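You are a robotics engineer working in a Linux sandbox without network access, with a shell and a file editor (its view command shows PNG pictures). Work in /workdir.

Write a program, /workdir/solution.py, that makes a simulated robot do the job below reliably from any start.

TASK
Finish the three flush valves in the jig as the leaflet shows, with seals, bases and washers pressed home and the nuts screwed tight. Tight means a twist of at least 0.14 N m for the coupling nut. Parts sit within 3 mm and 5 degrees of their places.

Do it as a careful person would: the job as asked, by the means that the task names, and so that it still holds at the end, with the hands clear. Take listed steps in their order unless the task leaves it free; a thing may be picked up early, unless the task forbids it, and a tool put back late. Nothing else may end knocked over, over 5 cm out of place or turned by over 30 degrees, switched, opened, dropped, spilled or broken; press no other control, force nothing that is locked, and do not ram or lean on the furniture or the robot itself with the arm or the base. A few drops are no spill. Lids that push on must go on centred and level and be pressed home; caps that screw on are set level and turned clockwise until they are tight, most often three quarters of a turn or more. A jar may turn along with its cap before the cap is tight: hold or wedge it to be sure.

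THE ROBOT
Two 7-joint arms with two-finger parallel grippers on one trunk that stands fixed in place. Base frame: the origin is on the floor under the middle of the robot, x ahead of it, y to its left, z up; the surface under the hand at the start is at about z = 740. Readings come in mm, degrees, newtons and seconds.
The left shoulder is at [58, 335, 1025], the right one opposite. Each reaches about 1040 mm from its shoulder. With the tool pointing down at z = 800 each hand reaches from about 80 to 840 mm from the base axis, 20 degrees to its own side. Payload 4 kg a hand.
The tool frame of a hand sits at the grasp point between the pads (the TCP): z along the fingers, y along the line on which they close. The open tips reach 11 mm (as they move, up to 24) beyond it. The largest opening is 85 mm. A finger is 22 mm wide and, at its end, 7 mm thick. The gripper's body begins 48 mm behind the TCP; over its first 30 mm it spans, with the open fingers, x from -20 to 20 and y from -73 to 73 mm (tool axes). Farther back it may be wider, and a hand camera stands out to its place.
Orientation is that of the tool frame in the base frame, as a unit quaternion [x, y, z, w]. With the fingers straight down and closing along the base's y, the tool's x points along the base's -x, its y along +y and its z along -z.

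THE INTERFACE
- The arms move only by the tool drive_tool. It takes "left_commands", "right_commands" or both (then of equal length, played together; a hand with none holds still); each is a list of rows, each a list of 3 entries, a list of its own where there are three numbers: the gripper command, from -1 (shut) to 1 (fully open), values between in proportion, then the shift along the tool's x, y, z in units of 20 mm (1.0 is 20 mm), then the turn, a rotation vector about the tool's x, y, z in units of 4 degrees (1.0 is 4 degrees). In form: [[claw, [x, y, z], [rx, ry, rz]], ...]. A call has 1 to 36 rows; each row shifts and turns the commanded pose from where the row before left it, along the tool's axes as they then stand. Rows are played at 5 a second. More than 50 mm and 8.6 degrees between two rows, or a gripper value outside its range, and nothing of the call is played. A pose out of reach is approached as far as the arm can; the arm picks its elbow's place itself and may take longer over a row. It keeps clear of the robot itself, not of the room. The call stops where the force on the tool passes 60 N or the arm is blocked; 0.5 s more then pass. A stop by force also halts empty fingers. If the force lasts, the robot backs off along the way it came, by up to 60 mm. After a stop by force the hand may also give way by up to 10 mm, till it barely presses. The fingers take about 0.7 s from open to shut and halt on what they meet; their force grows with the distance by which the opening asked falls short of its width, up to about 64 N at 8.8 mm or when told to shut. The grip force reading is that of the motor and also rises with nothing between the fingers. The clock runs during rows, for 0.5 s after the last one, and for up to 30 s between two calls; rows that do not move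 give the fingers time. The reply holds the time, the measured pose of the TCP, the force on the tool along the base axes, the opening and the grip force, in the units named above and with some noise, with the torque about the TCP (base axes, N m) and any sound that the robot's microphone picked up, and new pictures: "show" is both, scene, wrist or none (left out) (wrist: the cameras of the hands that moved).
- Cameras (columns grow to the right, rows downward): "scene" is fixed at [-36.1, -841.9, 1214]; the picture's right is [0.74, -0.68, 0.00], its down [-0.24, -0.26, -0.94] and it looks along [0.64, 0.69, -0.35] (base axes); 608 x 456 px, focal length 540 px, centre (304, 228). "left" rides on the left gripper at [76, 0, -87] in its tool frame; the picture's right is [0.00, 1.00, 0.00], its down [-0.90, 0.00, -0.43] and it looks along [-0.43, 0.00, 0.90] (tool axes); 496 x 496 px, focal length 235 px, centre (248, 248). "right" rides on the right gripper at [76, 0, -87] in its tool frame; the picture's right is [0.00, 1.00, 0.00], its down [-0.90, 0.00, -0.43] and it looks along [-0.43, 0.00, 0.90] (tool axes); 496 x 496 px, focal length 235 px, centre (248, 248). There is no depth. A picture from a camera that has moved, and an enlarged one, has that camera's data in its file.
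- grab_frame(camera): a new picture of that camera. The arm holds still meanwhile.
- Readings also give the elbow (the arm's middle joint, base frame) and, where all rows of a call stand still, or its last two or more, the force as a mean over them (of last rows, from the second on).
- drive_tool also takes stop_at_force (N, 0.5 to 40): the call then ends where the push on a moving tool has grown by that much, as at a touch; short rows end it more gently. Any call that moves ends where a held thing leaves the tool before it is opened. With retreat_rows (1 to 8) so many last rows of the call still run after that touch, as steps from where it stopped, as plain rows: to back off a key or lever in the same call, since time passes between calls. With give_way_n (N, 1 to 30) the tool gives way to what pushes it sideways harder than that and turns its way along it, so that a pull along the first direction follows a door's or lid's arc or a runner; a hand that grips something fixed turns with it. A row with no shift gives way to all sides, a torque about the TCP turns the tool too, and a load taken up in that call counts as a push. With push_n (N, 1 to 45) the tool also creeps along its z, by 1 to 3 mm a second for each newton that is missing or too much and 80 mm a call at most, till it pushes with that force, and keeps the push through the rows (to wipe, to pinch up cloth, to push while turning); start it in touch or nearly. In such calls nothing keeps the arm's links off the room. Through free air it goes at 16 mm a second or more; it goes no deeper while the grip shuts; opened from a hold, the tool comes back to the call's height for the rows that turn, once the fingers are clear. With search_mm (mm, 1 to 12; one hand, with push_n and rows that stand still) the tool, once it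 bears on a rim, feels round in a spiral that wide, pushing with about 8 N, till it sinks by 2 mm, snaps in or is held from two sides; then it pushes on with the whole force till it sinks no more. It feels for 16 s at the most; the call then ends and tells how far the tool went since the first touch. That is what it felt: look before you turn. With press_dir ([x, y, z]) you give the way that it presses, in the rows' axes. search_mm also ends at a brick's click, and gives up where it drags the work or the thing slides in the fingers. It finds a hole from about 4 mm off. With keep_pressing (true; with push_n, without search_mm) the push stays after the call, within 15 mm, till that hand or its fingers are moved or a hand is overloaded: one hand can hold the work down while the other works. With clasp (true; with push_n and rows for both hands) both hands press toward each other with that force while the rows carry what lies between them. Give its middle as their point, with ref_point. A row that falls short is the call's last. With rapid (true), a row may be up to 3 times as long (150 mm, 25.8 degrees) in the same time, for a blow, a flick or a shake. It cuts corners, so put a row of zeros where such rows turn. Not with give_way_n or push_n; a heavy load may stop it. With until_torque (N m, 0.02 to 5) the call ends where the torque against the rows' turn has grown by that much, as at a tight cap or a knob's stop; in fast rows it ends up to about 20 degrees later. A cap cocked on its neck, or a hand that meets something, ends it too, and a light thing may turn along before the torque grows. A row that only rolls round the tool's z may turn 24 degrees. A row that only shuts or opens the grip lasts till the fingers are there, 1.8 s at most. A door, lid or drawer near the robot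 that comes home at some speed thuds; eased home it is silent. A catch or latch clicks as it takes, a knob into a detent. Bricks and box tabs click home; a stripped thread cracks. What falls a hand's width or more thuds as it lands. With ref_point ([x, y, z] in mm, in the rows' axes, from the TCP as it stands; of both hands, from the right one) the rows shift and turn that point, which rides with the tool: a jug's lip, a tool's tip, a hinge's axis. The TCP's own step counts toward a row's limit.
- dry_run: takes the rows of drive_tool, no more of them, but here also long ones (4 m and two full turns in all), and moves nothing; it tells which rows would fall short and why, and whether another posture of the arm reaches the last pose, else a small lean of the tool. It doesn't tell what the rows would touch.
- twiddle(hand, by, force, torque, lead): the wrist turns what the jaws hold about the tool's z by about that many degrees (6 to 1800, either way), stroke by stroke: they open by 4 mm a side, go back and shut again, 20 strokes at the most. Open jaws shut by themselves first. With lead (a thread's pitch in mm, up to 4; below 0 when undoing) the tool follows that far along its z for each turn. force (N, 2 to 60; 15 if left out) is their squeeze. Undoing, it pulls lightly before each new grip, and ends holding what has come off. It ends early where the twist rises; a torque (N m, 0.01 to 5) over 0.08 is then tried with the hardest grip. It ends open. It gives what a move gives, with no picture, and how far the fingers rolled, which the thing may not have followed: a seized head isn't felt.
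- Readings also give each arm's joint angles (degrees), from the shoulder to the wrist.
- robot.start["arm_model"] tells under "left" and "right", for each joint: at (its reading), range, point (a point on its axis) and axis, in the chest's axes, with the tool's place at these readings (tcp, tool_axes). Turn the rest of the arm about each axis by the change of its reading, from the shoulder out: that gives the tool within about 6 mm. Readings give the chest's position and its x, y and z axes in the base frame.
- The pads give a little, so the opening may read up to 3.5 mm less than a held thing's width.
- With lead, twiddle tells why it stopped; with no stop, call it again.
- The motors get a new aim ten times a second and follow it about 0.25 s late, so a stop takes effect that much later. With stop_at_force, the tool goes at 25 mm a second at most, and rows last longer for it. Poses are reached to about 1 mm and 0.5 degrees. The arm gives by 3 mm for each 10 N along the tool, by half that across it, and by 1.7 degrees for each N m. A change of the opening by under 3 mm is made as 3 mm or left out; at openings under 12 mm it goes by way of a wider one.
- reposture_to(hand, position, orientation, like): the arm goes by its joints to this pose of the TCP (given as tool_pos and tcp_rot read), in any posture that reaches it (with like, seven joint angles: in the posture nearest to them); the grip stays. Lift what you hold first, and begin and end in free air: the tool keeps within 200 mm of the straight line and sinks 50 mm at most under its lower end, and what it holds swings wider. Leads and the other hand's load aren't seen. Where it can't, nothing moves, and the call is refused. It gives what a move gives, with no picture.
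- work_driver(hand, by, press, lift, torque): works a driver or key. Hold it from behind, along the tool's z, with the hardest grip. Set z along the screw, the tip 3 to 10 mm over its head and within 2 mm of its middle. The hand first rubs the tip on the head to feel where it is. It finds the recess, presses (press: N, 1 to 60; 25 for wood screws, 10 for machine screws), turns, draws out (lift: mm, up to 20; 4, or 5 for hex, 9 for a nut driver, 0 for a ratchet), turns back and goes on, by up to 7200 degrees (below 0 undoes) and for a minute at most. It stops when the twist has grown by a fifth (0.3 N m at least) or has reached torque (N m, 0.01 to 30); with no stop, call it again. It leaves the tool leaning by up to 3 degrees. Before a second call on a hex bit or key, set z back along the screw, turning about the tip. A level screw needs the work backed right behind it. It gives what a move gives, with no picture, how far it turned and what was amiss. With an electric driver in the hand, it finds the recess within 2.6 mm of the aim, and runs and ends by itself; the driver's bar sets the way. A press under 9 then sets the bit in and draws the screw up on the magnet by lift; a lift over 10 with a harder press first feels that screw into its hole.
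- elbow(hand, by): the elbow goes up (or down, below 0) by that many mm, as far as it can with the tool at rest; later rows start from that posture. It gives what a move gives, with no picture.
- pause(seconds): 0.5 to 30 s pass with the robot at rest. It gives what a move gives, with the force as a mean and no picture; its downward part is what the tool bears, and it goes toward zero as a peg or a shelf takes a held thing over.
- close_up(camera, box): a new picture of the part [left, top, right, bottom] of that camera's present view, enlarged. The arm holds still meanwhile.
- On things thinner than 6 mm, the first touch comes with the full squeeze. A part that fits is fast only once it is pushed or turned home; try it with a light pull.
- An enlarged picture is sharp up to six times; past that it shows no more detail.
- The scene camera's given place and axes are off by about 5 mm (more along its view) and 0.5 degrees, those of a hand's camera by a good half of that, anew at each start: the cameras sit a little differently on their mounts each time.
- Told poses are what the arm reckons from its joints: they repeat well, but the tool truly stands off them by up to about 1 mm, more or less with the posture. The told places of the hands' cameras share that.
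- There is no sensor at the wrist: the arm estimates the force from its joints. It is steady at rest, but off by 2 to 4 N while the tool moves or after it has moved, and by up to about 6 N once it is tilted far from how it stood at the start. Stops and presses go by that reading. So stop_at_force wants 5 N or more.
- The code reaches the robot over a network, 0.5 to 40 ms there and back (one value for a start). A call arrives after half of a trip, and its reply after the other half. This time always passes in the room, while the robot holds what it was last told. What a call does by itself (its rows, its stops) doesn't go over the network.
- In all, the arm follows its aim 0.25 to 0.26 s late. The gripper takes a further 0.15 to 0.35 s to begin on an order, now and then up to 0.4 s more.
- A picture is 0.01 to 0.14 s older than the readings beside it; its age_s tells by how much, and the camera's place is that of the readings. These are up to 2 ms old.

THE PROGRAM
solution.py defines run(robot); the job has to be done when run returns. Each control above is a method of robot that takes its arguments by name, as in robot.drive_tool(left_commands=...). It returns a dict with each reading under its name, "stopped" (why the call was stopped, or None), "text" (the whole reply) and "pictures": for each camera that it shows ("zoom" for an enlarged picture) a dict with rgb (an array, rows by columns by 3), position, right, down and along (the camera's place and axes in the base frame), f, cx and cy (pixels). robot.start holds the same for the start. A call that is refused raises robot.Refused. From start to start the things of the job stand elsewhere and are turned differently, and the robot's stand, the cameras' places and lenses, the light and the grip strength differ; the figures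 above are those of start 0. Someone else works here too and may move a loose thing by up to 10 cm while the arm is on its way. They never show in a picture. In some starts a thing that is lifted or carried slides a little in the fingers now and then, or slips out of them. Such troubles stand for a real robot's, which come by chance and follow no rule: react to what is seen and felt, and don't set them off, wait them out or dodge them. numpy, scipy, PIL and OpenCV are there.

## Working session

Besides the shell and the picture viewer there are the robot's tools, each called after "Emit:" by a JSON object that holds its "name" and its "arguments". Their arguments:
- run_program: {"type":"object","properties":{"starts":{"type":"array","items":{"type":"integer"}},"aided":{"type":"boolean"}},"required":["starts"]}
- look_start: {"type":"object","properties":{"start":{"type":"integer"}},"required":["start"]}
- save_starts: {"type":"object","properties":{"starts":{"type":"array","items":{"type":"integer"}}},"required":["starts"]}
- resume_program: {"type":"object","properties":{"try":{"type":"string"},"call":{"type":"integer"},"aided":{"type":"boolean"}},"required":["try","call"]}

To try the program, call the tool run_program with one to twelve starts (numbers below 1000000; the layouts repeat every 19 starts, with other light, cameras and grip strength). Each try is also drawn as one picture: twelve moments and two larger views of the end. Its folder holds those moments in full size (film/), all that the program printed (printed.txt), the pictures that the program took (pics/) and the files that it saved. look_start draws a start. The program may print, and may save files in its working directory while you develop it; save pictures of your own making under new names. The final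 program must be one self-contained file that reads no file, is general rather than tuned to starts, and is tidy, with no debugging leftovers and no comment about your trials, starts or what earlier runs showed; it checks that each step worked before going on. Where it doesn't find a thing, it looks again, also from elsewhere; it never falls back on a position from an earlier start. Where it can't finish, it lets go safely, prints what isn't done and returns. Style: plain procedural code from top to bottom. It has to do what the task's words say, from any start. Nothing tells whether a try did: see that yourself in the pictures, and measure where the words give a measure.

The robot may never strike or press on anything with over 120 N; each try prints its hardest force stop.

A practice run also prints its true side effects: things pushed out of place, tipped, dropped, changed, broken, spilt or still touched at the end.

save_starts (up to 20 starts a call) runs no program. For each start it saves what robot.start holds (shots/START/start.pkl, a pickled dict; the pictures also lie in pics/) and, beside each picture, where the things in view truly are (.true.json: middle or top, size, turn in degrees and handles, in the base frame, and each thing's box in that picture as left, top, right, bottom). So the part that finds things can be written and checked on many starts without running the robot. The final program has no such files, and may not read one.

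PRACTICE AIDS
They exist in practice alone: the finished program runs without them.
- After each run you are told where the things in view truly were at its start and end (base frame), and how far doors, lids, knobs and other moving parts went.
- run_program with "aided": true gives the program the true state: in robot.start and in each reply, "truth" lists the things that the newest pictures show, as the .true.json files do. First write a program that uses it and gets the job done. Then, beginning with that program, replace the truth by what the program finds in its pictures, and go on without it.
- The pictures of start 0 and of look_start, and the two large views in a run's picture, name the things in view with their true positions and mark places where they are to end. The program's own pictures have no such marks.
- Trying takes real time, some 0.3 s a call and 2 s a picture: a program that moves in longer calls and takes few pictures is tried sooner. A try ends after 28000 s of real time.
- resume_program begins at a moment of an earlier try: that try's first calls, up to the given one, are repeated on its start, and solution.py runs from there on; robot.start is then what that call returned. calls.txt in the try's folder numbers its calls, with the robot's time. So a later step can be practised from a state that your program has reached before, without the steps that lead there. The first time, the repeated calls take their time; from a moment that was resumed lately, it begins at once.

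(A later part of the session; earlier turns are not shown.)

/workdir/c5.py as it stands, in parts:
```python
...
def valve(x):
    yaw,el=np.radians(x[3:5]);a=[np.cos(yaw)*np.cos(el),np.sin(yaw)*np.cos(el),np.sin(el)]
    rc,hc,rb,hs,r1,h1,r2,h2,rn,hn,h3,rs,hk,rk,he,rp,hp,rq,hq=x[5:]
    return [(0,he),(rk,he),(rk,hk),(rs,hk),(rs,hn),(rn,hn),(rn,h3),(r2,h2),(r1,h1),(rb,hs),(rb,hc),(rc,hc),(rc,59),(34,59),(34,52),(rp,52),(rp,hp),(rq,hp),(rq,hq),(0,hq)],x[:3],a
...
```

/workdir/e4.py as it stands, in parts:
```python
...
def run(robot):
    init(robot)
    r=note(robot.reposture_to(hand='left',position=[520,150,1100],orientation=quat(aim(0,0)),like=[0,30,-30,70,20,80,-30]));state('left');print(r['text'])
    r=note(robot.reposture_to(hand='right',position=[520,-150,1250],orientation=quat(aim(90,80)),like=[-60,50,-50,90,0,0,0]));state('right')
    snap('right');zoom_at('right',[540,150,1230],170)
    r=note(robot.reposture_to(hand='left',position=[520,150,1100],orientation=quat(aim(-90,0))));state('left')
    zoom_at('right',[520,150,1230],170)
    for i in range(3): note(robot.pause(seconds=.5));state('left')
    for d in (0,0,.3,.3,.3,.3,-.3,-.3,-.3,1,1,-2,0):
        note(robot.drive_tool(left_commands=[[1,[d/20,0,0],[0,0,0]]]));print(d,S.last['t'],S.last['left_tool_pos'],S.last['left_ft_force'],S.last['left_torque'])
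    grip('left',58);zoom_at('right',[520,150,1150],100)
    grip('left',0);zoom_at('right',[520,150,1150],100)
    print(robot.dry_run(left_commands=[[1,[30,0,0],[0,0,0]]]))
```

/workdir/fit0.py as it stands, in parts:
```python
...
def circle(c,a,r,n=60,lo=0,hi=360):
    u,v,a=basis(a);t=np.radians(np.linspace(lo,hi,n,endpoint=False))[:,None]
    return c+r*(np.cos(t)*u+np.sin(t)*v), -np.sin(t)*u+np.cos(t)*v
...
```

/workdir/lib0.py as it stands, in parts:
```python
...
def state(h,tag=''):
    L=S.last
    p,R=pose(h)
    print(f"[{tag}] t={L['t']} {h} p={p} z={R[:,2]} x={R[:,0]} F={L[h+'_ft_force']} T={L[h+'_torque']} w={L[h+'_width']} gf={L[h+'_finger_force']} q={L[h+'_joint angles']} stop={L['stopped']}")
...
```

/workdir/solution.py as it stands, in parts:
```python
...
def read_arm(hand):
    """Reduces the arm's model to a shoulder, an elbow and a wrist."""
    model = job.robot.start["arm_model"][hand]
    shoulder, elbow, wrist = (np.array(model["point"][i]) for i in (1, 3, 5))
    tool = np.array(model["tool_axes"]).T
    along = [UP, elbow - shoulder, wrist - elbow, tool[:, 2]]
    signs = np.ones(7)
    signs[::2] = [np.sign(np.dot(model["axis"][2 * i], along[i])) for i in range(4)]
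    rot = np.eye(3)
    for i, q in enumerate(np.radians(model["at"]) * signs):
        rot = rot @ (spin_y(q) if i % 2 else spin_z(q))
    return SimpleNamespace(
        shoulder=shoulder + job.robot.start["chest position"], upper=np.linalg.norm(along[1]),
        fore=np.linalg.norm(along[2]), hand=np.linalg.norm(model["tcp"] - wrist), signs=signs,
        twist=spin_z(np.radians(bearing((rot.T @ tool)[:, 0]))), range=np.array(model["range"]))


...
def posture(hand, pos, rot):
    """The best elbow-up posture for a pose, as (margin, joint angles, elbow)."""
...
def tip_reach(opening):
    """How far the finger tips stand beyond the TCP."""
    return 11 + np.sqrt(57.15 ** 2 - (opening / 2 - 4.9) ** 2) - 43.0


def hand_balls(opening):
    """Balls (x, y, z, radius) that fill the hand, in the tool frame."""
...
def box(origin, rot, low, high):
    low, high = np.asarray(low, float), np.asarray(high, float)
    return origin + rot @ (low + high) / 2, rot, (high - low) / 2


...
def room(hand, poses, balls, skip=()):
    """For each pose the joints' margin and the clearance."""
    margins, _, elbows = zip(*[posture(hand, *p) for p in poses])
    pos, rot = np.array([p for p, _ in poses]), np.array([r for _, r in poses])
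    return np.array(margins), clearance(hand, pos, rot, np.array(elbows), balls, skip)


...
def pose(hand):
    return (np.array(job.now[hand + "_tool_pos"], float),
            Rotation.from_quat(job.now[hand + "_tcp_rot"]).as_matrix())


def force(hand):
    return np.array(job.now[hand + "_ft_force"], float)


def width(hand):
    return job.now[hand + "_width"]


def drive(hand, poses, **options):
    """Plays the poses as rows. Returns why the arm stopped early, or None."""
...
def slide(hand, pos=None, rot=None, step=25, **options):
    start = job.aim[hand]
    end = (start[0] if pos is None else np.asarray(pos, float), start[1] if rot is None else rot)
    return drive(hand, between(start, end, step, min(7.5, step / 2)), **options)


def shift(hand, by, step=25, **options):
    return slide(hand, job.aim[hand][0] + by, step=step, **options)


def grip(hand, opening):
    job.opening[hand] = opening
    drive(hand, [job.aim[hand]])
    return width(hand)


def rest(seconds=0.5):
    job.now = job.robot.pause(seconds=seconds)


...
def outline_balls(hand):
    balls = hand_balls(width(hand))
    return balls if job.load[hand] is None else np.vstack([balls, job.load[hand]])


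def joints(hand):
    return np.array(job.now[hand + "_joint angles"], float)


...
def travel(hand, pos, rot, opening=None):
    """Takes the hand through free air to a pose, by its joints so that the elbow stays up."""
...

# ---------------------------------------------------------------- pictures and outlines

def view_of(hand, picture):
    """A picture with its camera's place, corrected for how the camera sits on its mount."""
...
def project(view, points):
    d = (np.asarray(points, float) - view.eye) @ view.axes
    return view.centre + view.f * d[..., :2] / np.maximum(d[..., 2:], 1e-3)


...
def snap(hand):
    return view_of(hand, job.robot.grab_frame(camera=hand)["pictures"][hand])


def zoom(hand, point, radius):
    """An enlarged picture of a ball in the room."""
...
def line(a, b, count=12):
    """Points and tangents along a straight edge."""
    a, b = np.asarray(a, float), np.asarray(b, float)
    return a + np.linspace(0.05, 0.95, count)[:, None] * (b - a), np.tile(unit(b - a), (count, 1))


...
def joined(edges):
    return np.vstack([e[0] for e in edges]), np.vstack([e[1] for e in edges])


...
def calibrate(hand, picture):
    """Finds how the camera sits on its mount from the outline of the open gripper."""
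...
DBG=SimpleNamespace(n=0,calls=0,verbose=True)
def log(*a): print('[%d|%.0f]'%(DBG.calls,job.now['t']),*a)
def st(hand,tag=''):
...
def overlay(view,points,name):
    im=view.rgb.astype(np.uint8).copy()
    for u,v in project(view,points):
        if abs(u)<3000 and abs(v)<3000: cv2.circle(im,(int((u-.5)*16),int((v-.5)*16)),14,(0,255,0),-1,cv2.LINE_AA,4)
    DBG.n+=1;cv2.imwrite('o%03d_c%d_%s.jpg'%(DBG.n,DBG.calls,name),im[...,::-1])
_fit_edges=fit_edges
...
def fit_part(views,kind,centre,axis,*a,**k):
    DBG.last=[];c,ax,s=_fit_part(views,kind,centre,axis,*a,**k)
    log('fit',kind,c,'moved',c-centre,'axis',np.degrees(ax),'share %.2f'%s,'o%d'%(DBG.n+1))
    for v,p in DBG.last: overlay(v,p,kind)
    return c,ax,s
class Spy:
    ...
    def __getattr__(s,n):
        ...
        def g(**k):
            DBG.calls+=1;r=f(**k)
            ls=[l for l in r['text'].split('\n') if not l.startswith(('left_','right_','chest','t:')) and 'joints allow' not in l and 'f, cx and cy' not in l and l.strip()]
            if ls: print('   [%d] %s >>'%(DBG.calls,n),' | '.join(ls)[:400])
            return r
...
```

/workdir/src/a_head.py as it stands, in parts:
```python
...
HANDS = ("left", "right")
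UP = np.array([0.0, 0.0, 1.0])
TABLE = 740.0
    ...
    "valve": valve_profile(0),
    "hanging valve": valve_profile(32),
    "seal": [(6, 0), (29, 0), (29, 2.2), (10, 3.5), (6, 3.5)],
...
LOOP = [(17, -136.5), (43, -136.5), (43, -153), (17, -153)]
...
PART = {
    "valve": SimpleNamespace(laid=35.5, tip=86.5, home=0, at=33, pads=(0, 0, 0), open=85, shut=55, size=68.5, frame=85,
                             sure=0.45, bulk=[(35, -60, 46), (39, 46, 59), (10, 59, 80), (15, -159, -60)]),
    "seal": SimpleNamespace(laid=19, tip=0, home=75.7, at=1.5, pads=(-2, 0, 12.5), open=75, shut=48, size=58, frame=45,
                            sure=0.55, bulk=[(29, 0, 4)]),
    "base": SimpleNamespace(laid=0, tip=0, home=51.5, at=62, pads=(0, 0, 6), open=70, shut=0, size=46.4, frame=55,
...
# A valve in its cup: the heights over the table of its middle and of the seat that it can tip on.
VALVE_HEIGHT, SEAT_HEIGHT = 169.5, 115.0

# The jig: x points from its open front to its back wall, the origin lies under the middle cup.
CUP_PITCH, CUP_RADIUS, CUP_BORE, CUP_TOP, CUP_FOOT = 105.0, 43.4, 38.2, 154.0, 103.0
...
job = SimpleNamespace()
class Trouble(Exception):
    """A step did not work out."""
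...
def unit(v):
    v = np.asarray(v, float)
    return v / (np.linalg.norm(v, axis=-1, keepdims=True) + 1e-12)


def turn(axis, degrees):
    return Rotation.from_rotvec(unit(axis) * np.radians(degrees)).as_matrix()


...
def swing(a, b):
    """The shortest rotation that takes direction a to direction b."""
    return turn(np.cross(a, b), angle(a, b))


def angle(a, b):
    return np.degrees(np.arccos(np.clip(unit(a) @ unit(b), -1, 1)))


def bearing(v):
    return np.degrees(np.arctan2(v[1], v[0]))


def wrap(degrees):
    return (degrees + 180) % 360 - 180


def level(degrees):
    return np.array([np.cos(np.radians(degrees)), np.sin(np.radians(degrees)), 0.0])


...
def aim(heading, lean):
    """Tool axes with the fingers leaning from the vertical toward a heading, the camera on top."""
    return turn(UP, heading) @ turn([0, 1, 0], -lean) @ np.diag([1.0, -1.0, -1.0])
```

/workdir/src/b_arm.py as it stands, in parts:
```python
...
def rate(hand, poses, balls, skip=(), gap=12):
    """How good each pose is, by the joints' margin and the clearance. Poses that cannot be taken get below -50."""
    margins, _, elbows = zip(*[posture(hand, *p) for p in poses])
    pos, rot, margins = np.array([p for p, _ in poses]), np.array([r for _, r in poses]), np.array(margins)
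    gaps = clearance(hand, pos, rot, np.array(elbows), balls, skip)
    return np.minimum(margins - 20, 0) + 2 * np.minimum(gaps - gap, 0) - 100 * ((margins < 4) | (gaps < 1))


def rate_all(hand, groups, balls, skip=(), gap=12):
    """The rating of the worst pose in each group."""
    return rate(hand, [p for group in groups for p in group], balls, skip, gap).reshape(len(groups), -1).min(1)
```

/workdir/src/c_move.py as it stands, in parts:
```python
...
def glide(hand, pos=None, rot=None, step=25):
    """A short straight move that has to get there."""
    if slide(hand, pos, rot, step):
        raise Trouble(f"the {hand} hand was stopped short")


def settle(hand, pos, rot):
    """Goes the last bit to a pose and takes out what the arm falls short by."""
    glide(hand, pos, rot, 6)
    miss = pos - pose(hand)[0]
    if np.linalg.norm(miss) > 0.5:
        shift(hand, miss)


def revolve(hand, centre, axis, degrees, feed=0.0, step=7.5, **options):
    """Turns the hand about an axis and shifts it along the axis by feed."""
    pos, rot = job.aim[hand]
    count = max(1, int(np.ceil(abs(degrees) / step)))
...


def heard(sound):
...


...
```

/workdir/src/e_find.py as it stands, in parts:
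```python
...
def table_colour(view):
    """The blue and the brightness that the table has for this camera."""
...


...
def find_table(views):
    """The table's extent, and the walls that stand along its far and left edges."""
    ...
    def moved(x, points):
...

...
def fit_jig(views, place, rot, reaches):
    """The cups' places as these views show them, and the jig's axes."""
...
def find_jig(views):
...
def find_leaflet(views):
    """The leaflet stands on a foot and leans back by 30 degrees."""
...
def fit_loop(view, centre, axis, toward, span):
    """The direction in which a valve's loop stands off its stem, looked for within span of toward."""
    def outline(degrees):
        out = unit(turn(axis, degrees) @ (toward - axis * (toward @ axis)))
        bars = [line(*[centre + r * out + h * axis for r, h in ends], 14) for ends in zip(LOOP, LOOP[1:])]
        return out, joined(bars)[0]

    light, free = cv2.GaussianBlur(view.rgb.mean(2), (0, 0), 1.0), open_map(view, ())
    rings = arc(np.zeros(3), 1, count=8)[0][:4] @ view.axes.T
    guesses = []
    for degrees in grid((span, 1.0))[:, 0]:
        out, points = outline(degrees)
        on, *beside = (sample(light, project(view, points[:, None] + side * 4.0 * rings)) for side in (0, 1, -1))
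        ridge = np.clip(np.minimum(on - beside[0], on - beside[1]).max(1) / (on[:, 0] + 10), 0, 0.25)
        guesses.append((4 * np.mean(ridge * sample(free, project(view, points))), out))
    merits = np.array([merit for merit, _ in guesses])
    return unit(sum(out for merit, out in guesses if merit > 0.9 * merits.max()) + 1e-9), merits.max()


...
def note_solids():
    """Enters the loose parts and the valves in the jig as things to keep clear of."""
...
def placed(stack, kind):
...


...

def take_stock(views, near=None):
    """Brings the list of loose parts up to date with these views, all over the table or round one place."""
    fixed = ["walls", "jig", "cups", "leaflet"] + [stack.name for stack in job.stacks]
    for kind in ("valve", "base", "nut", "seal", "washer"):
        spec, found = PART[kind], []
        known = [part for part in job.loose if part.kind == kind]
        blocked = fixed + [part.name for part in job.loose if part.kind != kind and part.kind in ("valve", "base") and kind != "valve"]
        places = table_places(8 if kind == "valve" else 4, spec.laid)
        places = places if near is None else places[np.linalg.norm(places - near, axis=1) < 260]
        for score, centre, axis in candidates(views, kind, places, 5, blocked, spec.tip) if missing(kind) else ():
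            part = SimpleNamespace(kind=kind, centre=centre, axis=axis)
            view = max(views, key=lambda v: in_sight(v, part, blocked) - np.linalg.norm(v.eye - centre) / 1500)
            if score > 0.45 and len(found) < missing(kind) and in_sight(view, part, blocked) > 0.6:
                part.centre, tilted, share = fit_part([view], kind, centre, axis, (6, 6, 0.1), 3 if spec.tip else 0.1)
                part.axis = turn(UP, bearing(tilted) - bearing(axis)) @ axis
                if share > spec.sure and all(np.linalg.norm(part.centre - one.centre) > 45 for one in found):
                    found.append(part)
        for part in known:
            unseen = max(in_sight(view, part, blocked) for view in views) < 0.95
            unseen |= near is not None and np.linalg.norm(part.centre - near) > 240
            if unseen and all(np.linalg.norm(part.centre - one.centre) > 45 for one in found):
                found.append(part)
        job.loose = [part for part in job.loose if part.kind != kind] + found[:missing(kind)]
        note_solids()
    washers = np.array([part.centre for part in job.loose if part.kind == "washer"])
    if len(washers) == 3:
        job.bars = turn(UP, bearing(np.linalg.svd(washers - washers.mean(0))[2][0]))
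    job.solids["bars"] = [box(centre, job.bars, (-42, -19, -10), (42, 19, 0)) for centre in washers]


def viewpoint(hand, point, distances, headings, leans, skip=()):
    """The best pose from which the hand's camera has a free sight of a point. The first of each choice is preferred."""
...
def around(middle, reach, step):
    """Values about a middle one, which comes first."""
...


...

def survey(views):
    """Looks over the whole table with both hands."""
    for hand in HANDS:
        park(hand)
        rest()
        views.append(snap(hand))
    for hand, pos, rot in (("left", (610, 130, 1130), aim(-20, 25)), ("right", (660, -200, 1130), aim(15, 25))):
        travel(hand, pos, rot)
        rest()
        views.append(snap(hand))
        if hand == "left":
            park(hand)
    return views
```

```bash
cd /workdir && python3 - <<'E'
s=open('src/e_find.py').read()
s=s.replace('''    merits = np.array([merit for merit, _ in guesses])
    return unit(sum(out for merit, out in guesses if merit > 0.9 * merits.max()) + 1e-9), merits.max()
''','''    best = max(merit for merit, _ in guesses)
    return unit(sum(out for merit, out in guesses if merit >= 0.9 * best)), best
''')
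s=s.replace("if share > spec.sure and all(np.linalg.norm(part.centre - one","if share > spec.sure + 0.12 and all(np.linalg.norm(part.centre - one")
open('src/e_find.py','w').write(s)
E
cat > src/f_steps.py <<'E'


# ---------------------------------------------------------------- picking up and putting back

def holding(hand):
    held = job.held[hand]
    return bool(held) and abs(width(hand) - PART[held.kind].size) < 4.5


def check_hold(hand):
    if not holding(hand):
        raise Trouble(f"the {job.held[hand].kind} is no longer in the {hand} hand")


def held_place(hand):
    """The held part's kind, centre and axis in the room."""
    held, (pos, rot) = job.held[hand], pose(hand)
    return held.kind, pos + rot @ held.centre, rot @ held.axis


def put_pose(hand, rot, centre, axis):
    """The pose near the given tool axes that puts the held part at a centre and along an axis."""
    held = job.held[hand]
    rot = swing(rot @ held.axis, axis) @ rot
    return centre - rot @ held.centre, rot


def measure_hold(hand):
    """Looks how the part sits in the fingers."""
    check_hold(hand)
    held, (pos, rot) = job.held[hand], pose(hand)
    kind, centre, axis = held_place(hand)
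    view = zoom(hand, centre + PART[kind].at * axis, PART[kind].frame)
    shape, heights = ("hanging valve", (0, 100)) if kind == "valve" else (kind, (-1000, 1000))
    fits = []
    for slack, tip in ((7, 10), (14, 24)):
        fits.append(fit_part([view], shape, centre, axis, (slack, 1, slack), 2, heights=heights, frame=rot, tip=tip))
        if fits[-1][2] > PART[kind].sure + 0.15:
            break
    centre, axis, share = max(fits, key=lambda fit: fit[2])
    if share < PART[kind].sure:
        raise Trouble(f"the {kind} cannot be made out in the {hand} hand")
    held.centre, held.axis = rot.T @ (centre - pos), rot.T @ axis


def grasp_pose(part, rot):
    spec = PART[part.kind]
    return part.centre + spec.at * part.axis - rot @ spec.pads, rot


def plan_grasp(hand, part, leans):
    """The best tool axes for taking a part, and their merit. leans maps each lean to its own merit."""
    headings = [bearing(part.axis)] if part.kind == "valve" else range(-170, 190, 10)
    options = [(heading, lean) for heading in headings for lean in leans]
    poses = [grasp_pose(part, aim(*option)) for option in options]
    balls = hand_balls(PART[part.kind].open)
    merits = rate_all(hand, [[(pos + up * UP, rot) for up in (0, 40, 80, 120)] for pos, rot in poses], balls, ("table", part.name))
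    merits += [leans[lean] - 0.03 * abs(wrap(heading - 20)) for heading, lean in options]
    return merits.max(), poses[merits.argmax()][1]


def choose_part(hand, kind, leans, near):
    """The loose part of a kind that is best to take, and the tool axes for it."""
    for look in range(3):
        plans = [(*plan_grasp(hand, part, leans), part) for part in job.loose if part.kind == kind]
        plans = [plan for plan in plans if plan[0] > -90]
        if plans:
            _, rot, part = max(plans, key=lambda plan: plan[0] - 0.15 * np.linalg.norm(plan[2].centre - near))
            return part, rot
        if look < 2:
            take_stock(survey([], look))
    raise Trouble(f"no {kind} can be found within reach")


def fetch(hand, kind, leans, near):
    """Finds a part, looks at it afresh from above and from close by, and picks it up."""
    spec = PART[kind]
    part, rot = choose_part(hand, kind, leans, near)
    heading, lean = bearing(np.cross(UP, rot[:, 1])), np.degrees(np.arcsin(rot[2, 0]))
    middle = part.centre - 30 * part.axis * (kind == "valve")
    travel(hand, *viewpoint(hand, middle, (330, 280, 380), around(heading, 60, 20), around(lean + 5, 20, 10), [part.name]), spec.open)
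    rest()
    take_stock([snap(hand)], part.centre)
    part, rot = choose_part(hand, kind, leans, part.centre)
    hover = (80 if kind == "valve" else 45) * UP
    travel(hand, grasp_pose(part, rot)[0] + hover, rot)
    rest()
    view = zoom(hand, part.centre + spec.at / 2 * part.axis, spec.frame + 8)
    centre, axis, share = fit_part([view], kind, part.centre, part.axis, (7, 7, 1), 2 if spec.tip else 0.2)
    if share < spec.sure:
        raise Trouble(f"the {kind} is not where it was seen")
    spin = turn(UP, wrap(bearing(axis) - bearing(part.axis))) if spec.tip else np.eye(3)
    part.centre, part.axis, rot = centre, spin @ part.axis, spin @ rot
    pos, _ = grasp_pose(part, rot)
    settle(hand, pos + 0.7 * hover, rot)
    if slide(hand, pos, rot, 5, stop_at_force=9) and np.linalg.norm(pose(hand)[0] - pos) > 3:
        shift(hand, hover)
        raise Trouble(f"the fingers met something on their way to the {kind}")
    grip(hand, spec.shut)
    pos, rot = pose(hand)
    job.held[hand] = SimpleNamespace(kind=kind, centre=rot.T @ (part.centre - pos), axis=rot.T @ part.axis, origin=part, rot=rot)
    job.loose.remove(part)
    note_solids()
    check_hold(hand)
    glide(hand, pos + 16 * UP, step=6)
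    glide(hand, pos + 110 * UP)
    check_hold(hand)


def put_back(hand):
    """Sets the held part down where it was taken."""
    held = job.held[hand]
    part = held.origin
    pos, rot = put_pose(hand, held.rot, part.centre, part.axis)
    travel(hand, pos + 90 * UP, rot)
    settle(hand, pos + 25 * UP, rot)
    slide(hand, pos - UP, rot, 4, stop_at_force=6)
    let_go(hand)
    job.loose.append(part)
    note_solids()
    shift(hand, 90 * UP)


def let_go(hand):
    grip(hand, PART[job.held[hand].kind].open)
    job.held[hand] = None


# ---------------------------------------------------------------- the valves

def measure_loop(hand, stack, toward):
    """By how many degrees the valve's loop is turned away from the jig's front."""
    foot = stack.centre - 145 * stack.axis
    view = zoom(hand, foot + 15 * level(job.front + toward), 62)
    frame = np.column_stack([view.axes[:, 0], np.cross(UP, view.axes[:, 0]), UP])
    centre, axis, _ = fit_part([view], "valve", stack.centre, stack.axis, (4, 0.5, 1), 0.1, heights=(-160, -105), frame=frame)
    out, merit = fit_loop(view, centre, axis, level(job.front + toward), 45)
    if merit < 0.2:
        raise Trouble(f"the loop of the {stack.name} cannot be made out")
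    return wrap(bearing(out) - job.front)


def seat_valve(stack):
    """Takes a valve with the left hand and lowers it into its cup, the loop through the slot."""
    hand, cup = "left", stack.cup["left"]
    if not job.held[hand]:
        fetch(hand, "valve", {-11.5: 0, -8: -3}, cup)
    upright = [put_pose(hand, aim(job.front + side, 75), cup, UP) for side in (80, 85, 90)]
    merits = rate_all(hand, [[(pos + z * UP, rot) for z in (VALVE_HEIGHT, 365)] for pos, rot in upright], hand_balls(85), gap=8)
    pos, rot = upright[np.argmax(merits - [0, 1, 2])]
    travel(hand, pos + 375 * UP, rot)
    rest(1)
    measure_hold(hand)
    settle(hand, *put_pose(hand, rot, cup + 360 * UP, UP))
    slide(hand, *put_pose(hand, rot, cup + (VALVE_HEIGHT - 14) * UP, UP), 6, stop_at_force=10)
    if holding(hand) and held_place(hand)[1][2] > TABLE + VALVE_HEIGHT + 12:
        shift(hand, (TABLE + 375 - held_place(hand)[1][2]) * UP)
        raise Trouble("the valve does not go down into its cup")
    let_go(hand)
    stack.parts.append("valve")
    note_solids()


def check_valve(stack):
    """Looks that the valve stands in its cup, and turns it till its loop points to the front."""
    hand, cup = "left", stack.cup["left"]
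    home = cup + VALVE_HEIGHT * UP
    centre, axis, share = fit_part([zoom(hand, home + 40 * UP, 75)], "valve", home, UP, (4, 4, 4), 1.5, heights=(0, 100))
    if share < PART["valve"].sure or np.linalg.norm(centre - home) > 5:
        raise Trouble(f"the {stack.name} is not seated in its cup")
    loop = cup + 25 * UP + 25 * level(job.front)
    travel("right", *viewpoint("right", loop, (250, 290, 330), around(job.front + 215, 30, 15), (70, 60, 80, 50), ["jig", "cups", stack.name]))
    rest()
    off = measure_loop("right", stack, 20)
    for _ in range(4):
        if abs(off) < 2:
            return
        heading = bearing(np.cross(UP, pose(hand)[1][:, 1]))
        stroke = np.clip(off, -35, 35)
        revolve(hand, cup, UP, wrap(job.front + 90 + max(stroke, 0) - heading))
        grip(hand, 64)
        revolve(hand, cup, UP, -stroke)
        grip(hand, 85)
        off = measure_loop("right", stack, off - stroke)
    raise Trouble(f"the loop of the {stack.name} does not turn to the front")


def fit_valve(stack):
    if "valve" not in stack.parts:
        seat_valve(stack)
    check_valve(stack)
    shift("left", -60 * pose("left")[1][:, 2] + 15 * UP)


# ---------------------------------------------------------------- seals, bases, washers and nuts

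def cup_leans(stack, kind):
    """The merit of each lean of the right hand for work on this valve."""
    spec, leans = PART[kind], {}
    point = stack.cup["right"] + (VALVE_HEIGHT + spec.home + spec.at) * UP
    for lean in (25, 30, 35, 40, 20, 15, 10):
        poses = [(point + (60 if kind != "nut" else 10) * UP - aim(h, lean) @ spec.pads, aim(h, lean)) for h in range(-30, 110, 10)]
        merits = np.sort([min(posture("right", *p)[0] - 20, 0) for p in poses])[-8 if kind == "nut" else -3]
        if merits > -14:
            leans[lean] = merits - 0.4 * abs(lean - 25)
    return leans


def measure_stack(stack, view, covers=()):
    """Updates how the valve stands from the picture of its top part."""
    kind = "base" if "base" in stack.parts else "valve"
    heights, top = ((25, 100), 83) if kind == "base" else ((40, 100), 59)
    covers = [*covers] + [placed(stack, one) for one in stack.parts[stack.parts.index(kind) + 1:]]
    centre, axis, share = fit_part([view], *placed(stack, kind), (6, 6, 1), 0.7, covers, heights)
    if share < PART[kind].sure:
        raise Trouble(f"the top of the {stack.name} cannot be made out")
    note_top(stack, centre + top * axis, PART[kind].home + top)


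def note_top(stack, point, height):
    """Updates how the valve stands from a point on its axis, so high over its middle."""
    stack.axis = unit(point - stack.cup["right"] - SEAT_HEIGHT * UP)
    stack.centre = point - height * stack.axis
    note_solids()


def line_up(stack, kind, headings):
    """Measures the held part and the valve with one camera, and brings the part over the valve. Returns the tool axes."""
    hand, above = "right", {"seal": 28, "base": 50, "washer": 72, "nut": 36}[kind]
    back = 70 if kind == "base" else 60

    def stations(heading):
        _, centre, axis = placed(stack, kind)
        lean = angle(job.held[hand].axis, [0, 0, -1])
        pos, rot = put_pose(hand, aim(heading, lean), centre, axis)
        return (pos + above * axis - back * level(heading), rot), (pos + above * axis, rot), (pos, rot)

    groups = [stations(heading) for heading in headings]
    merits = rate_all(hand, groups, outline_balls(hand), [stack.name]) - 0.05 * abs(np.array(headings) - headings[0])
    if merits.max() < -90:
        raise Trouble(f"the {kind} cannot be brought to the {stack.name} as it is held")
    heading = headings[merits.argmax()]
    travel(hand, *stations(heading)[0])
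    rest()
    measure_hold(hand)
    top = stack.centre + (115 if "base" in stack.parts else 65) * stack.axis
    measure_stack(stack, zoom(hand, top, 52), [held_place(hand)])
    glide(hand, *stations(heading)[1])
    return stations(heading)[2][1]


def lower(stack, kind, rot, start, touch):
    """Lowers the held part from start until it bears, which has to be no higher than touch over its home."""
    hand = "right"
    _, centre, axis = placed(stack, kind)
    settle(hand, *put_pose(hand, rot, centre + start * axis, axis))
    rest()
    free = force(hand)[2]
    slide(hand, *put_pose(hand, rot, centre - 6 * axis, axis), 3, stop_at_force=7)
    check_hold(hand)
    if (held_place(hand)[1] - centre) @ axis > touch:
        slide(hand, *put_pose(hand, rot, centre + (start + 10) * axis, axis), 8)
        raise Trouble(f"the {kind} does not go onto the {stack.name}")
    return free


def press(hand, axis, free, most):
    """Pushes down harder and harder until something snaps in, then takes the load off. Returns whether it snapped."""
    snapped = heard("snap")
    for newtons in (15, 21, 27, 33, 39, 45):
        if not snapped and newtons <= most:
            job.aim[hand] = pose(hand)
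            drive(hand, [job.aim[hand]] * 6, push_n=newtons, press_dir=(-job.aim[hand][1].T @ axis).tolist())
            snapped = heard("snap")
    for _ in range(5):
        job.aim[hand], excess = pose(hand), force(hand)[2] - free
        if excess > 2.5:
            shift(hand, axis * excess / 2)
    return snapped


def press_with_tips(stack, kind):
    """Presses a part that lies loose on the valve home with the two finger tips."""
    hand = "right"
    opening, height = {"seal": (24, 3), "base": (34, 83), "washer": (50, 6)}[kind]
    _, centre, axis = placed(stack, kind)
    face, corner, rot = centre + height * axis, np.array([-10, 0, tip_reach(opening)]), pose(hand)[1]
    glide(hand, face + 18 * axis - rot @ corner, rot, 10)
    grip(hand, opening)
    settle(hand, face + 9 * axis - rot @ corner, rot)
    free = force(hand)[2]
    slide(hand, face - 7 * axis - rot @ corner, rot, 3, stop_at_force=8)
    snapped = press(hand, axis, free, 45)
    shift(hand, 6 * axis)
    grip(hand, PART[kind].open)
    return snapped


def look_at_top(stack, kind):
    """Raises the hand and measures a part on the valve: how far it is off its place along the axis and across it."""
    hand, spec = "right", PART[kind]
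    _, home, axis = placed(stack, kind)
    rot = pose(hand)[1]
    glide(hand, home + (spec.at + (75 if kind == "washer" else 45)) * axis - rot @ spec.pads, rot)
    rest()
    covers = [placed(stack, "base")] if kind == "washer" else [placed(stack, "valve")] if kind == "seal" else []
    centre, tilted, share = fit_part([zoom(hand, home + spec.at * axis, spec.frame)], kind, home, axis, (4, 4, 4), 1.5, covers)
    return share > spec.sure and np.linalg.norm(centre - home) < 5 and angle(tilted, axis) < 5


def fit_push(stack, kind):
    """Fetches a seal, base or washer, sets it on the valve and presses it home."""
    hand = "right"
    if kind not in stack.parts:
        if not job.held[hand]:
            fetch(hand, kind, cup_leans(stack, kind), stack.centre)
        rot = line_up(stack, kind, around(25, 60, 10))
        start, touch, most = {"seal": (9, 5, 33), "base": (22, 5, 45), "washer": (52, 14, 0)}[kind]
        free = lower(stack, kind, rot, start, touch)
        stack.snapped = press(hand, stack.axis, free, most)
        let_go(hand)
        stack.parts.append(kind)
        note_solids()
    if not stack.snapped:
        stack.snapped = press_with_tips(stack, kind)
    if not look_at_top(stack, kind):
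        raise Trouble(f"the {kind} is not seen in its place on the {stack.name}")
    if not stack.snapped:
        raise Trouble(f"the {kind} did not snap home on the {stack.name}")


def pinch_loop(stack):
    """Takes the valve's loop between the left fingers, so that the valve cannot turn. Returns the loop's new turn."""
    hand = "left"
    foot = stack.cup[hand] + 25 * UP + (stack.axis * [1, 1, 0]) * (25 - SEAT_HEIGHT)
    options = [(off, lean) for off in (0, 8, 16, 24, 32) for lean in (57, 53, 61, 49)]
    groups = []
    for off, lean in options:
        rot, out = aim(job.front + 180 + off, lean), level(job.front + off)
        pos = foot + 26 * out - rot[:, 2] * tip_reach(4)
        groups.append([(pos + 25 * out - 45 * rot[:, 2], rot), (pos + 25 * out, rot), (pos, rot)])
    merits = rate_all(hand, groups, hand_balls(50), [stack.name], 4) - [0.3 * off + 0.3 * abs(lean - 57) for off, lean in options]
    if merits.max() < -90:
        raise Trouble(f"the loop of the {stack.name} is out of reach")
    (off, _), (away, near, at) = options[merits.argmax()], groups[merits.argmax()]
    travel(hand, *away, 45 + off / 2)
    glide(hand, *near, 12)
    slide(hand, *at, 6, stop_at_force=9)
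    job.pinch = away, near
    if not 2.5 < grip(hand, 0) < 8:
        raise Trouble(f"the fingers missed the loop of the {stack.name}")
    return off


def release_loop():
    if job.pinch:
        grip("left", 45)
        for pos, rot in job.pinch[::-1]:
            slide("left", pos, rot, 12)
        job.pinch = None


def twist(hand, centre):
    """The torque on the hand about the vertical through a point, in N m."""
    return job.now[hand + "_torque"][2] + np.cross((pose(hand)[0] - centre) / 1000, force(hand))[2]


def stroke_headings(stack):
    """The widest run of headings through which the right hand can turn the nut: (first, last)."""
    _, centre, axis = placed(stack, "nut")
    headings, rot = np.arange(-60, 130, 5), pose("right")[1]
    now = bearing(np.cross(UP, rot[:, 1]))
    poses = [grasp_pose(SimpleNamespace(kind="nut", centre=centre + 5 * axis, axis=axis), turn(UP, h - now) @ rot) for h in headings]
    merits = rate("right", poses, hand_balls(68), [stack.name], 8)
    runs = [(5 * (j - i) + 4 * merits[i:j + 1].min() - 0.05 * abs(headings[i] + headings[j] - 50), headings[j], headings[i])
            for i in range(len(headings)) for j in range(i + 4, min(i + 21, len(headings)))]
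    return max(runs)[1:]


def screw_nut(stack):
    """Turns the nut clockwise, stroke by stroke, until it is tight."""
    hand, axis = "right", stack.axis
    first, last = stroke_headings(stack)
    centre = placed(stack, "nut")[1]
    turned, firm = 0.0, 0
    while turned < 1900:
        heading, top = bearing(np.cross(UP, pose(hand)[1][:, 1])), pose(hand)[0][2]
        revolve(hand, centre, axis, min(last - heading, -5), -1.6, 6, until_torque=0.7)
        stroke = wrap(heading - bearing(np.cross(UP, pose(hand)[1][:, 1])))
        loaded = twist(hand, centre)
        grip(hand, 68)
        held_twist = loaded - twist(hand, centre)
        turned += max(stroke, 5)
        firm = firm + 1 if held_twist > 0.2 and turned > 600 else 0
        note("stroke", turned, held_twist, pose(hand)[0][2])
        if firm == 2:
            return
        sunk = NUT_PITCH * stroke / 360 * (turned < 1100)
        revolve(hand, centre, axis, first - heading + stroke, top - sunk - pose(hand)[0][2], 8.4)
        if abs(grip(hand, 0) - PART["nut"].size) > 4:
            raise Trouble(f"the nut on the {stack.name} is not between the fingers")
    raise Trouble(f"the nut on the {stack.name} does not get tight")


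def straighten(stack, off):
    """Turns and shifts the finished valve by its nut until it stands upright with its loop to the front."""
    hand, spec = "right", PART["nut"]
    for attempt in range(5):
        rest()
        _, home, axis = placed(stack, "nut")
        centre, _, share = fit_part([zoom(hand, home + 15 * axis, spec.frame)], "nut", home, axis, (5, 5, 2), 0.3)
        if share < spec.sure or abs(centre[2] - home[2]) > 3.5:
            raise Trouble(f"the nut is not seen screwed down on the {stack.name}")
        note_top(stack, centre, spec.home)
        off = measure_loop("left", stack, off)
        miss = (stack.cup[hand] - centre) * [1, 1, 0]
        note("straighten", miss, off)
        if np.linalg.norm(miss) < 0.8 + 0.25 * attempt and abs(off) < 1.5 + 0.4 * attempt:
            return
        first, last = stroke_headings(stack)
        revolve(hand, centre, UP, (first + last + off) / 2 - bearing(np.cross(UP, pose(hand)[1][:, 1])))
        settle(hand, *grasp_pose(SimpleNamespace(kind="nut", centre=centre, axis=axis), job.aim[hand][1]))
        grip(hand, spec.size - 3)
        revolve(hand, centre, UP, -off)
        settle(hand, job.aim[hand][0] + miss, job.aim[hand][1])
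        grip(hand, spec.open)
        note_top(stack, centre + miss, spec.home)
        off = 0
    raise Trouble(f"the {stack.name} does not stand straight")


def fit_nut(stack):
    """Fetches a nut and screws it on while the left hand keeps the valve from turning."""
    hand = "right"
    if not job.held[hand]:
        fetch(hand, "nut", cup_leans(stack, "nut"), job.stacks[1].cup[hand] + 100 * level(job.front))
    off = pinch_loop(stack)
    rot = line_up(stack, "nut", around(45, 60, 10))
    lower(stack, "nut", rot, 16, 8.5)
    job.held[hand] = None
    stack.parts.append("nut")
    note_solids()
    screw_nut(stack)
    grip(hand, PART["nut"].open)
    release_loop()
    straighten(stack, off)
    shift(hand, 60 * UP)


# ---------------------------------------------------------------- the job

def recover():
    """Frees both hands after a step went wrong."""
    release_loop()
    for hand in HANDS:
        job.aim[hand] = pose(hand)
        if job.held[hand] and not holding(hand):
            let_go(hand)
            shift(hand, 40 * UP)


def measure_cups():
    """Lets the right hand see the cups from close by, for each arm reckons places a little differently."""
    middle = job.stacks[1].cup["right"]
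    travel("right", *viewpoint("right", middle + CUP_TOP * UP, (190, 230), around(20, 30, 15), (25, 35), ["jig", "cups"]))
    rest()
    cups, _ = fit_jig([snap("right")], middle, turn(UP, job.front + 180), (8, 5, 3, 2, 1.5))
    for stack, cup in zip(job.stacks, cups):
        stack.cup["right"] = cup


def prepare(robot):
    job.robot, job.now = robot, robot.start
    job.arm, job.aim = {hand: read_arm(hand) for hand in HANDS}, {hand: pose(hand) for hand in HANDS}
    job.opening, job.held = {hand: width(hand) for hand in HANDS}, {hand: None for hand in HANDS}
    job.mount, job.table_colour, job.loose, job.stacks, job.bars, job.pinch = {}, {}, [], [], np.eye(3), None
    job.solids = {"unknown": [box(TABLE * UP, np.eye(3), (200, -800, 0), (1200, 800, 160)),
                              box(TABLE * UP, np.eye(3), (720, -800, 0), (1200, 800, 280))]}
    views = []
    for hand in HANDS:
        calibrate(hand, robot.start["pictures"][hand])
        views.append(view_of(hand, robot.start["pictures"][hand]))
        job.table_colour[hand] = table_colour(views[-1])
    survey(views, 0)
    find_table(views)
    find_jig(views)
    find_leaflet(views)
    take_stock(views)
    measure_cups()
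    park("right")


def attempt(step, *arguments):
    for tries in range(5):
        try:
            return step(*arguments)
        except Trouble as why:
            print(f"Trouble: {why}")
            recover()
    raise Trouble("giving up")


def run(robot):
    prepare(robot)
    for stack in job.stacks:
        attempt(fit_valve, stack)
    park("left")
    for kind in ("seal", "base", "washer"):
        for stack in job.stacks[::-1]:
            attempt(fit_push, stack, kind)
    for stack in job.stacks:
        attempt(fit_nut, stack)
    for hand in HANDS[::-1]:
        park(hand)
E
python3 - <<'E'
s=open('/workdir/src/e_find.py').read()
i=s.index('def survey(')
s=s[:i]+'''def survey(views, round_):
    """Looks over the whole table with both hands, from other places in each round."""
    aside = np.array([30, -70, -15]) * (round_ % 3 - 3 * (round_ % 3 == 2))
    for hand, pos, rot in (("left", (430, 440, 1100), aim(0, 18)), ("right", (430, -440, 1100), aim(0, 18)),
                           ("left", (590, 130, 1140), aim(-20, 25)), ("right", (660, -200, 1140), aim(15, 25))):
        if not job.held[hand]:
            travel(hand, pos + aside, rot)
            rest()
            views.append(snap(hand))
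            if pos[1] == 130:
                park(hand)
    return views
'''
open('/workdir/src/e_find.py','w').write(s)
s=open('/workdir/src/a_head.py').read()
s=s.replace('''VALVE_HEIGHT, SEAT_HEIGHT = 169.5, 115.0
''','''VALVE_HEIGHT, SEAT_HEIGHT = 169.5, 115.0
NUT_PITCH = 2.0
''')
open('/workdir/src/a_head.py','w').write(s)
E
cat > src/z_debug.py <<'E'


# ======== development aids, left out of the final file
import pickle as _pk, base64 as _b64, zlib as _zl, time as _tm, traceback as _tb
np.set_printoptions(precision=1,suppress=True,linewidth=200)
DBG=SimpleNamespace(n=0,calls=0,out=None,done=[],last=[],t0=_tm.time(),truth=None,skip=0)
def log(*a):
    s='[%d|%.0f] '%(DBG.calls,job.now['t'])+' '.join('%.2f'%x if isinstance(x,(float,np.floating)) else str(x) for x in a)
    if DBG.out: DBG.out.write(s+'\n');DBG.out.flush()
    else: print(s)
note=log
def st(hand,tag=''):
    p,R=pose(hand);n=job.now
    log(tag,hand[0],p,'hd %.0f ln %.0f'%(bearing(np.cross(UP,R[:,1])),np.degrees(np.arctan2(R[2,0],-R[2,2]))),'aim-',job.aim[hand][0]-p,'F',n[hand+'_ft_force'],'w',n[hand+'_width'],'q',[int(q) for q in n[hand+'_joint angles']])
def overlay(view,points,name):
    im=view.rgb.astype(np.uint8).copy()
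    for u,v in project(view,points):
        if abs(u)<3000 and abs(v)<3000: cv2.circle(im,(int((u-.5)*16),int((v-.5)*16)),14,(0,255,0),-1,cv2.LINE_AA,4)
    DBG.n+=1;cv2.imwrite('o%03d_c%d_%s.jpg'%(DBG.n,DBG.calls,name.replace(' ','_')),im[...,::-1])
def keep(name,obj):
    def slim(o):
        if isinstance(o,SimpleNamespace) and hasattr(o,'tone'): return dict({k:v for k,v in vars(o).items() if k not in('tone','rgb')},png=cv2.imencode('.jpg',o.rgb.astype(np.uint8),[1,97])[1])
        if isinstance(o,(list,tuple)): return [slim(x) for x in o]
        return o
    _pk.dump(slim(obj),open(name+'.pkl','wb'))
_fit_edges=fit_edges
def fit_edges(views,models,moved,*a,**k):
    x,s=_fit_edges(views,models,moved,*a,**k);DBG.last=[(v,moved(x,m[0])) for v,m in zip(views,models)];return x,s
_fit_part=fit_part
def fit_part(views,kind,centre,axis,*a,**k):
    DBG.last=[];c,ax,s=_fit_part(views,kind,centre,axis,*a,**k)
    close=views[0].f>300
    tr=''
    if close and DBG.truth:
        t=[x for x in DBG.truth if kind.split()[-1] in x['name'].split()[-1] and 'tilt' in x]
        mid=c+ax*{'seal':1.75,'base':41.5,'washer':3,'nut':10}.get(kind,0)
        if t: x=min(t,key=lambda x:np.linalg.norm(x['centre']-mid));tr='TRUTH err %s tilt %s yaw %s'%(mid-x['centre'],x['tilt'],x['yaw'])
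    log('fit' if close else ' far',kind,c,'moved',c-centre,'axis',np.degrees(ax[:2]),'share %.2f'%s,'o%d'%(DBG.n+1) if close else '',tr)
    if close:
        for v,p in DBG.last: overlay(v,p,kind)
        if DBG.out: keep('f%03d'%DBG.n,[views,kind,centre,axis,a,k])
    return c,ax,s
_fit_loop=fit_loop
def fit_loop(view,centre,axis,*a):
    out,m=_fit_loop(view,centre,axis,*a);log('loop %.1f merit %.2f'%(bearing(out),m),'o%d'%(DBG.n+1))
    overlay(view,joined([line(*[centre+r*out+h*axis for r,h in ends],14) for ends in zip(LOOP,LOOP[1:])])[0],'loop')
    if DBG.out: keep('f%03d'%DBG.n,[view,centre,axis,a])
    return out,m
def traced(name,after=None):
    f=globals()[name]
    def g(*a,**k):
        r=f(*a,**k)
        if after: after(r,*a)
        return r
    globals()[name]=g
traced('travel',lambda r,h,*a:st(h,'travel'))
traced('grip',lambda r,h,o:st(h,'grip %.0f'%o) if not(h=='right' and job.pinch) else None)
traced('lower',lambda r,s,k,*a:st('right','lower %.1f'%((held_place('right')[1]-placed(s,k)[1])@s.axis)))
traced('press',lambda r,h,*a:st(h,'press %s'%r))
traced('measure_hold',lambda r,h:log('hold',job.held[h].centre+PART[job.held[h].kind].at*job.held[h].axis,'lean %.1f roll %.1f'%(np.degrees(np.arctan2(job.held[h].axis[0],-job.held[h].axis[2])),np.degrees(job.held[h].axis[1]))))
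traced('take_stock',lambda r,v,*a:(log('stock',' '.join('%s(%.0f,%.0f)'%(p.kind[0],*p.centre[:2]) for p in job.loose)),keep('v%d'%DBG.calls,v) if DBG.out else 0))
traced('fit_jig',lambda r,*a:log('jig',r[0][1],bearing(r[1][:,0])))
traced('stroke_headings',lambda r,*a:log('strokes',r))
traced('cup_leans',lambda r,*a:log('leans',{k:round(float(v)) for k,v in r.items()}))
traced('plan_grasp',lambda r,h,p,*a:log('  plan',p.name,'%.0f'%r[0],'hd %.0f'%bearing(np.cross(UP,r[1][:,1]))))
class Spy:
    def __init__(s,r): s.r=r;s.start=r.start;s.Refused=r.Refused
    def __getattr__(s,n):
        f=getattr(s.r,n)
        def g(**k):
            try: r=f(**k)
            except s.Refused as x: log('REFUSED',n,x);raise
            DBG.calls+=1
            if r.get('truth') and r.get('pictures'): DBG.truth=r['truth']
            ls=[l for l in r['text'].split('\n') if not l.startswith(('left_','right_','chest','t:','taken')) and 'joints allow' not in l and 'f, cx and cy' not in l and l.strip()]
            if ls: log('   >>',n,' | '.join(ls).replace('; the commanded pose is now the measured one','')[:300],'F',r['right_ft_force'] if 'right_commands' in k else r['left_ft_force'] if 'left_commands' in k else '',k.get('push_n',''))
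            return r
        return g
def begin(robot):
    job.robot=robot;job.now=robot.start
    job.arm={h:read_arm(h) for h in HANDS};job.aim={h:pose(h) for h in HANDS}
    job.opening={h:85.0 for h in HANDS};job.held={h:None for h in HANDS};job.solids={};job.mount={}
STATE=None
_attempt=attempt
def attempt(step,*a):
    if DBG.skip: DBG.skip-=1;return
    def wrapped(*a):
        log('=====',step.__name__,*[getattr(x,'name',x) for x in a],'real %.0f'%(_tm.time()-DBG.t0))
        start={'pictures':{h:{k:(v if k!='rgb' else v.shape) for k,v in p.items()} for h,p in job.robot.start['pictures'].items()},'chest position':job.robot.start['chest position']}
        _pk.dump((DBG.calls,len(DBG.done),start,{k:v for k,v in vars(job).items() if k not in('robot','now')}),open('state_%d.pkl'%DBG.calls,'wb'))
        try: return step(*a)
        except Trouble as why: log('TROUBLE',why);raise
    r=_attempt(wrapped,*a);DBG.done.append(step.__name__);return r
_prepare=prepare;_park=park
def park(hand):
    if not DBG.skip: _park(hand)
def prepare(robot):
    if not STATE: return _prepare(robot)
    DBG.calls,DBG.skip,start,state=_pk.loads(_zl.decompress(_b64.b64decode(STATE)));DBG.done=[0]*DBG.skip
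    vars(job).update(state);job.robot=robot;job.now=robot.start
    for p in start['pictures'].values(): p['rgb']=np.zeros(p['rgb'])
    robot.start=dict(robot.start,**start)
_run=run
def run(robot):
    DBG.out=open('log.txt','w')
    try: _run(Spy(robot))
    except Exception as x:
        DBG.out.write(_tb.format_exc());print('CRASH',repr(x)[:150],_tb.extract_tb(x.__traceback__)[-1][2])
    print('steps done',len(DBG.done),'real %.0f s'%(_tm.time()-DBG.t0));DBG.out.close()
E
cat > mk.sh <<'E'
#!/bin/bash
# ./mk.sh [state.pkl] [extra files]
cat src/[a-x]_*.py src/z_debug.py > solution.py
for f in "$@"; do
  case $f in
    *.pkl) python3 -c "import sys,zlib,base64;print('STATE=%r'%base64.b64encode(zlib.compress(open('$f','rb').read())))" >> solution.py;;
    *) cat $f >> solution.py;;
  esac
done
python3 -m py_compile solution.py
E
./mk.sh; python3 -m pyflakes solution.py 2>&1 | head
```

```text
python3.13: No module named pyflakes
```

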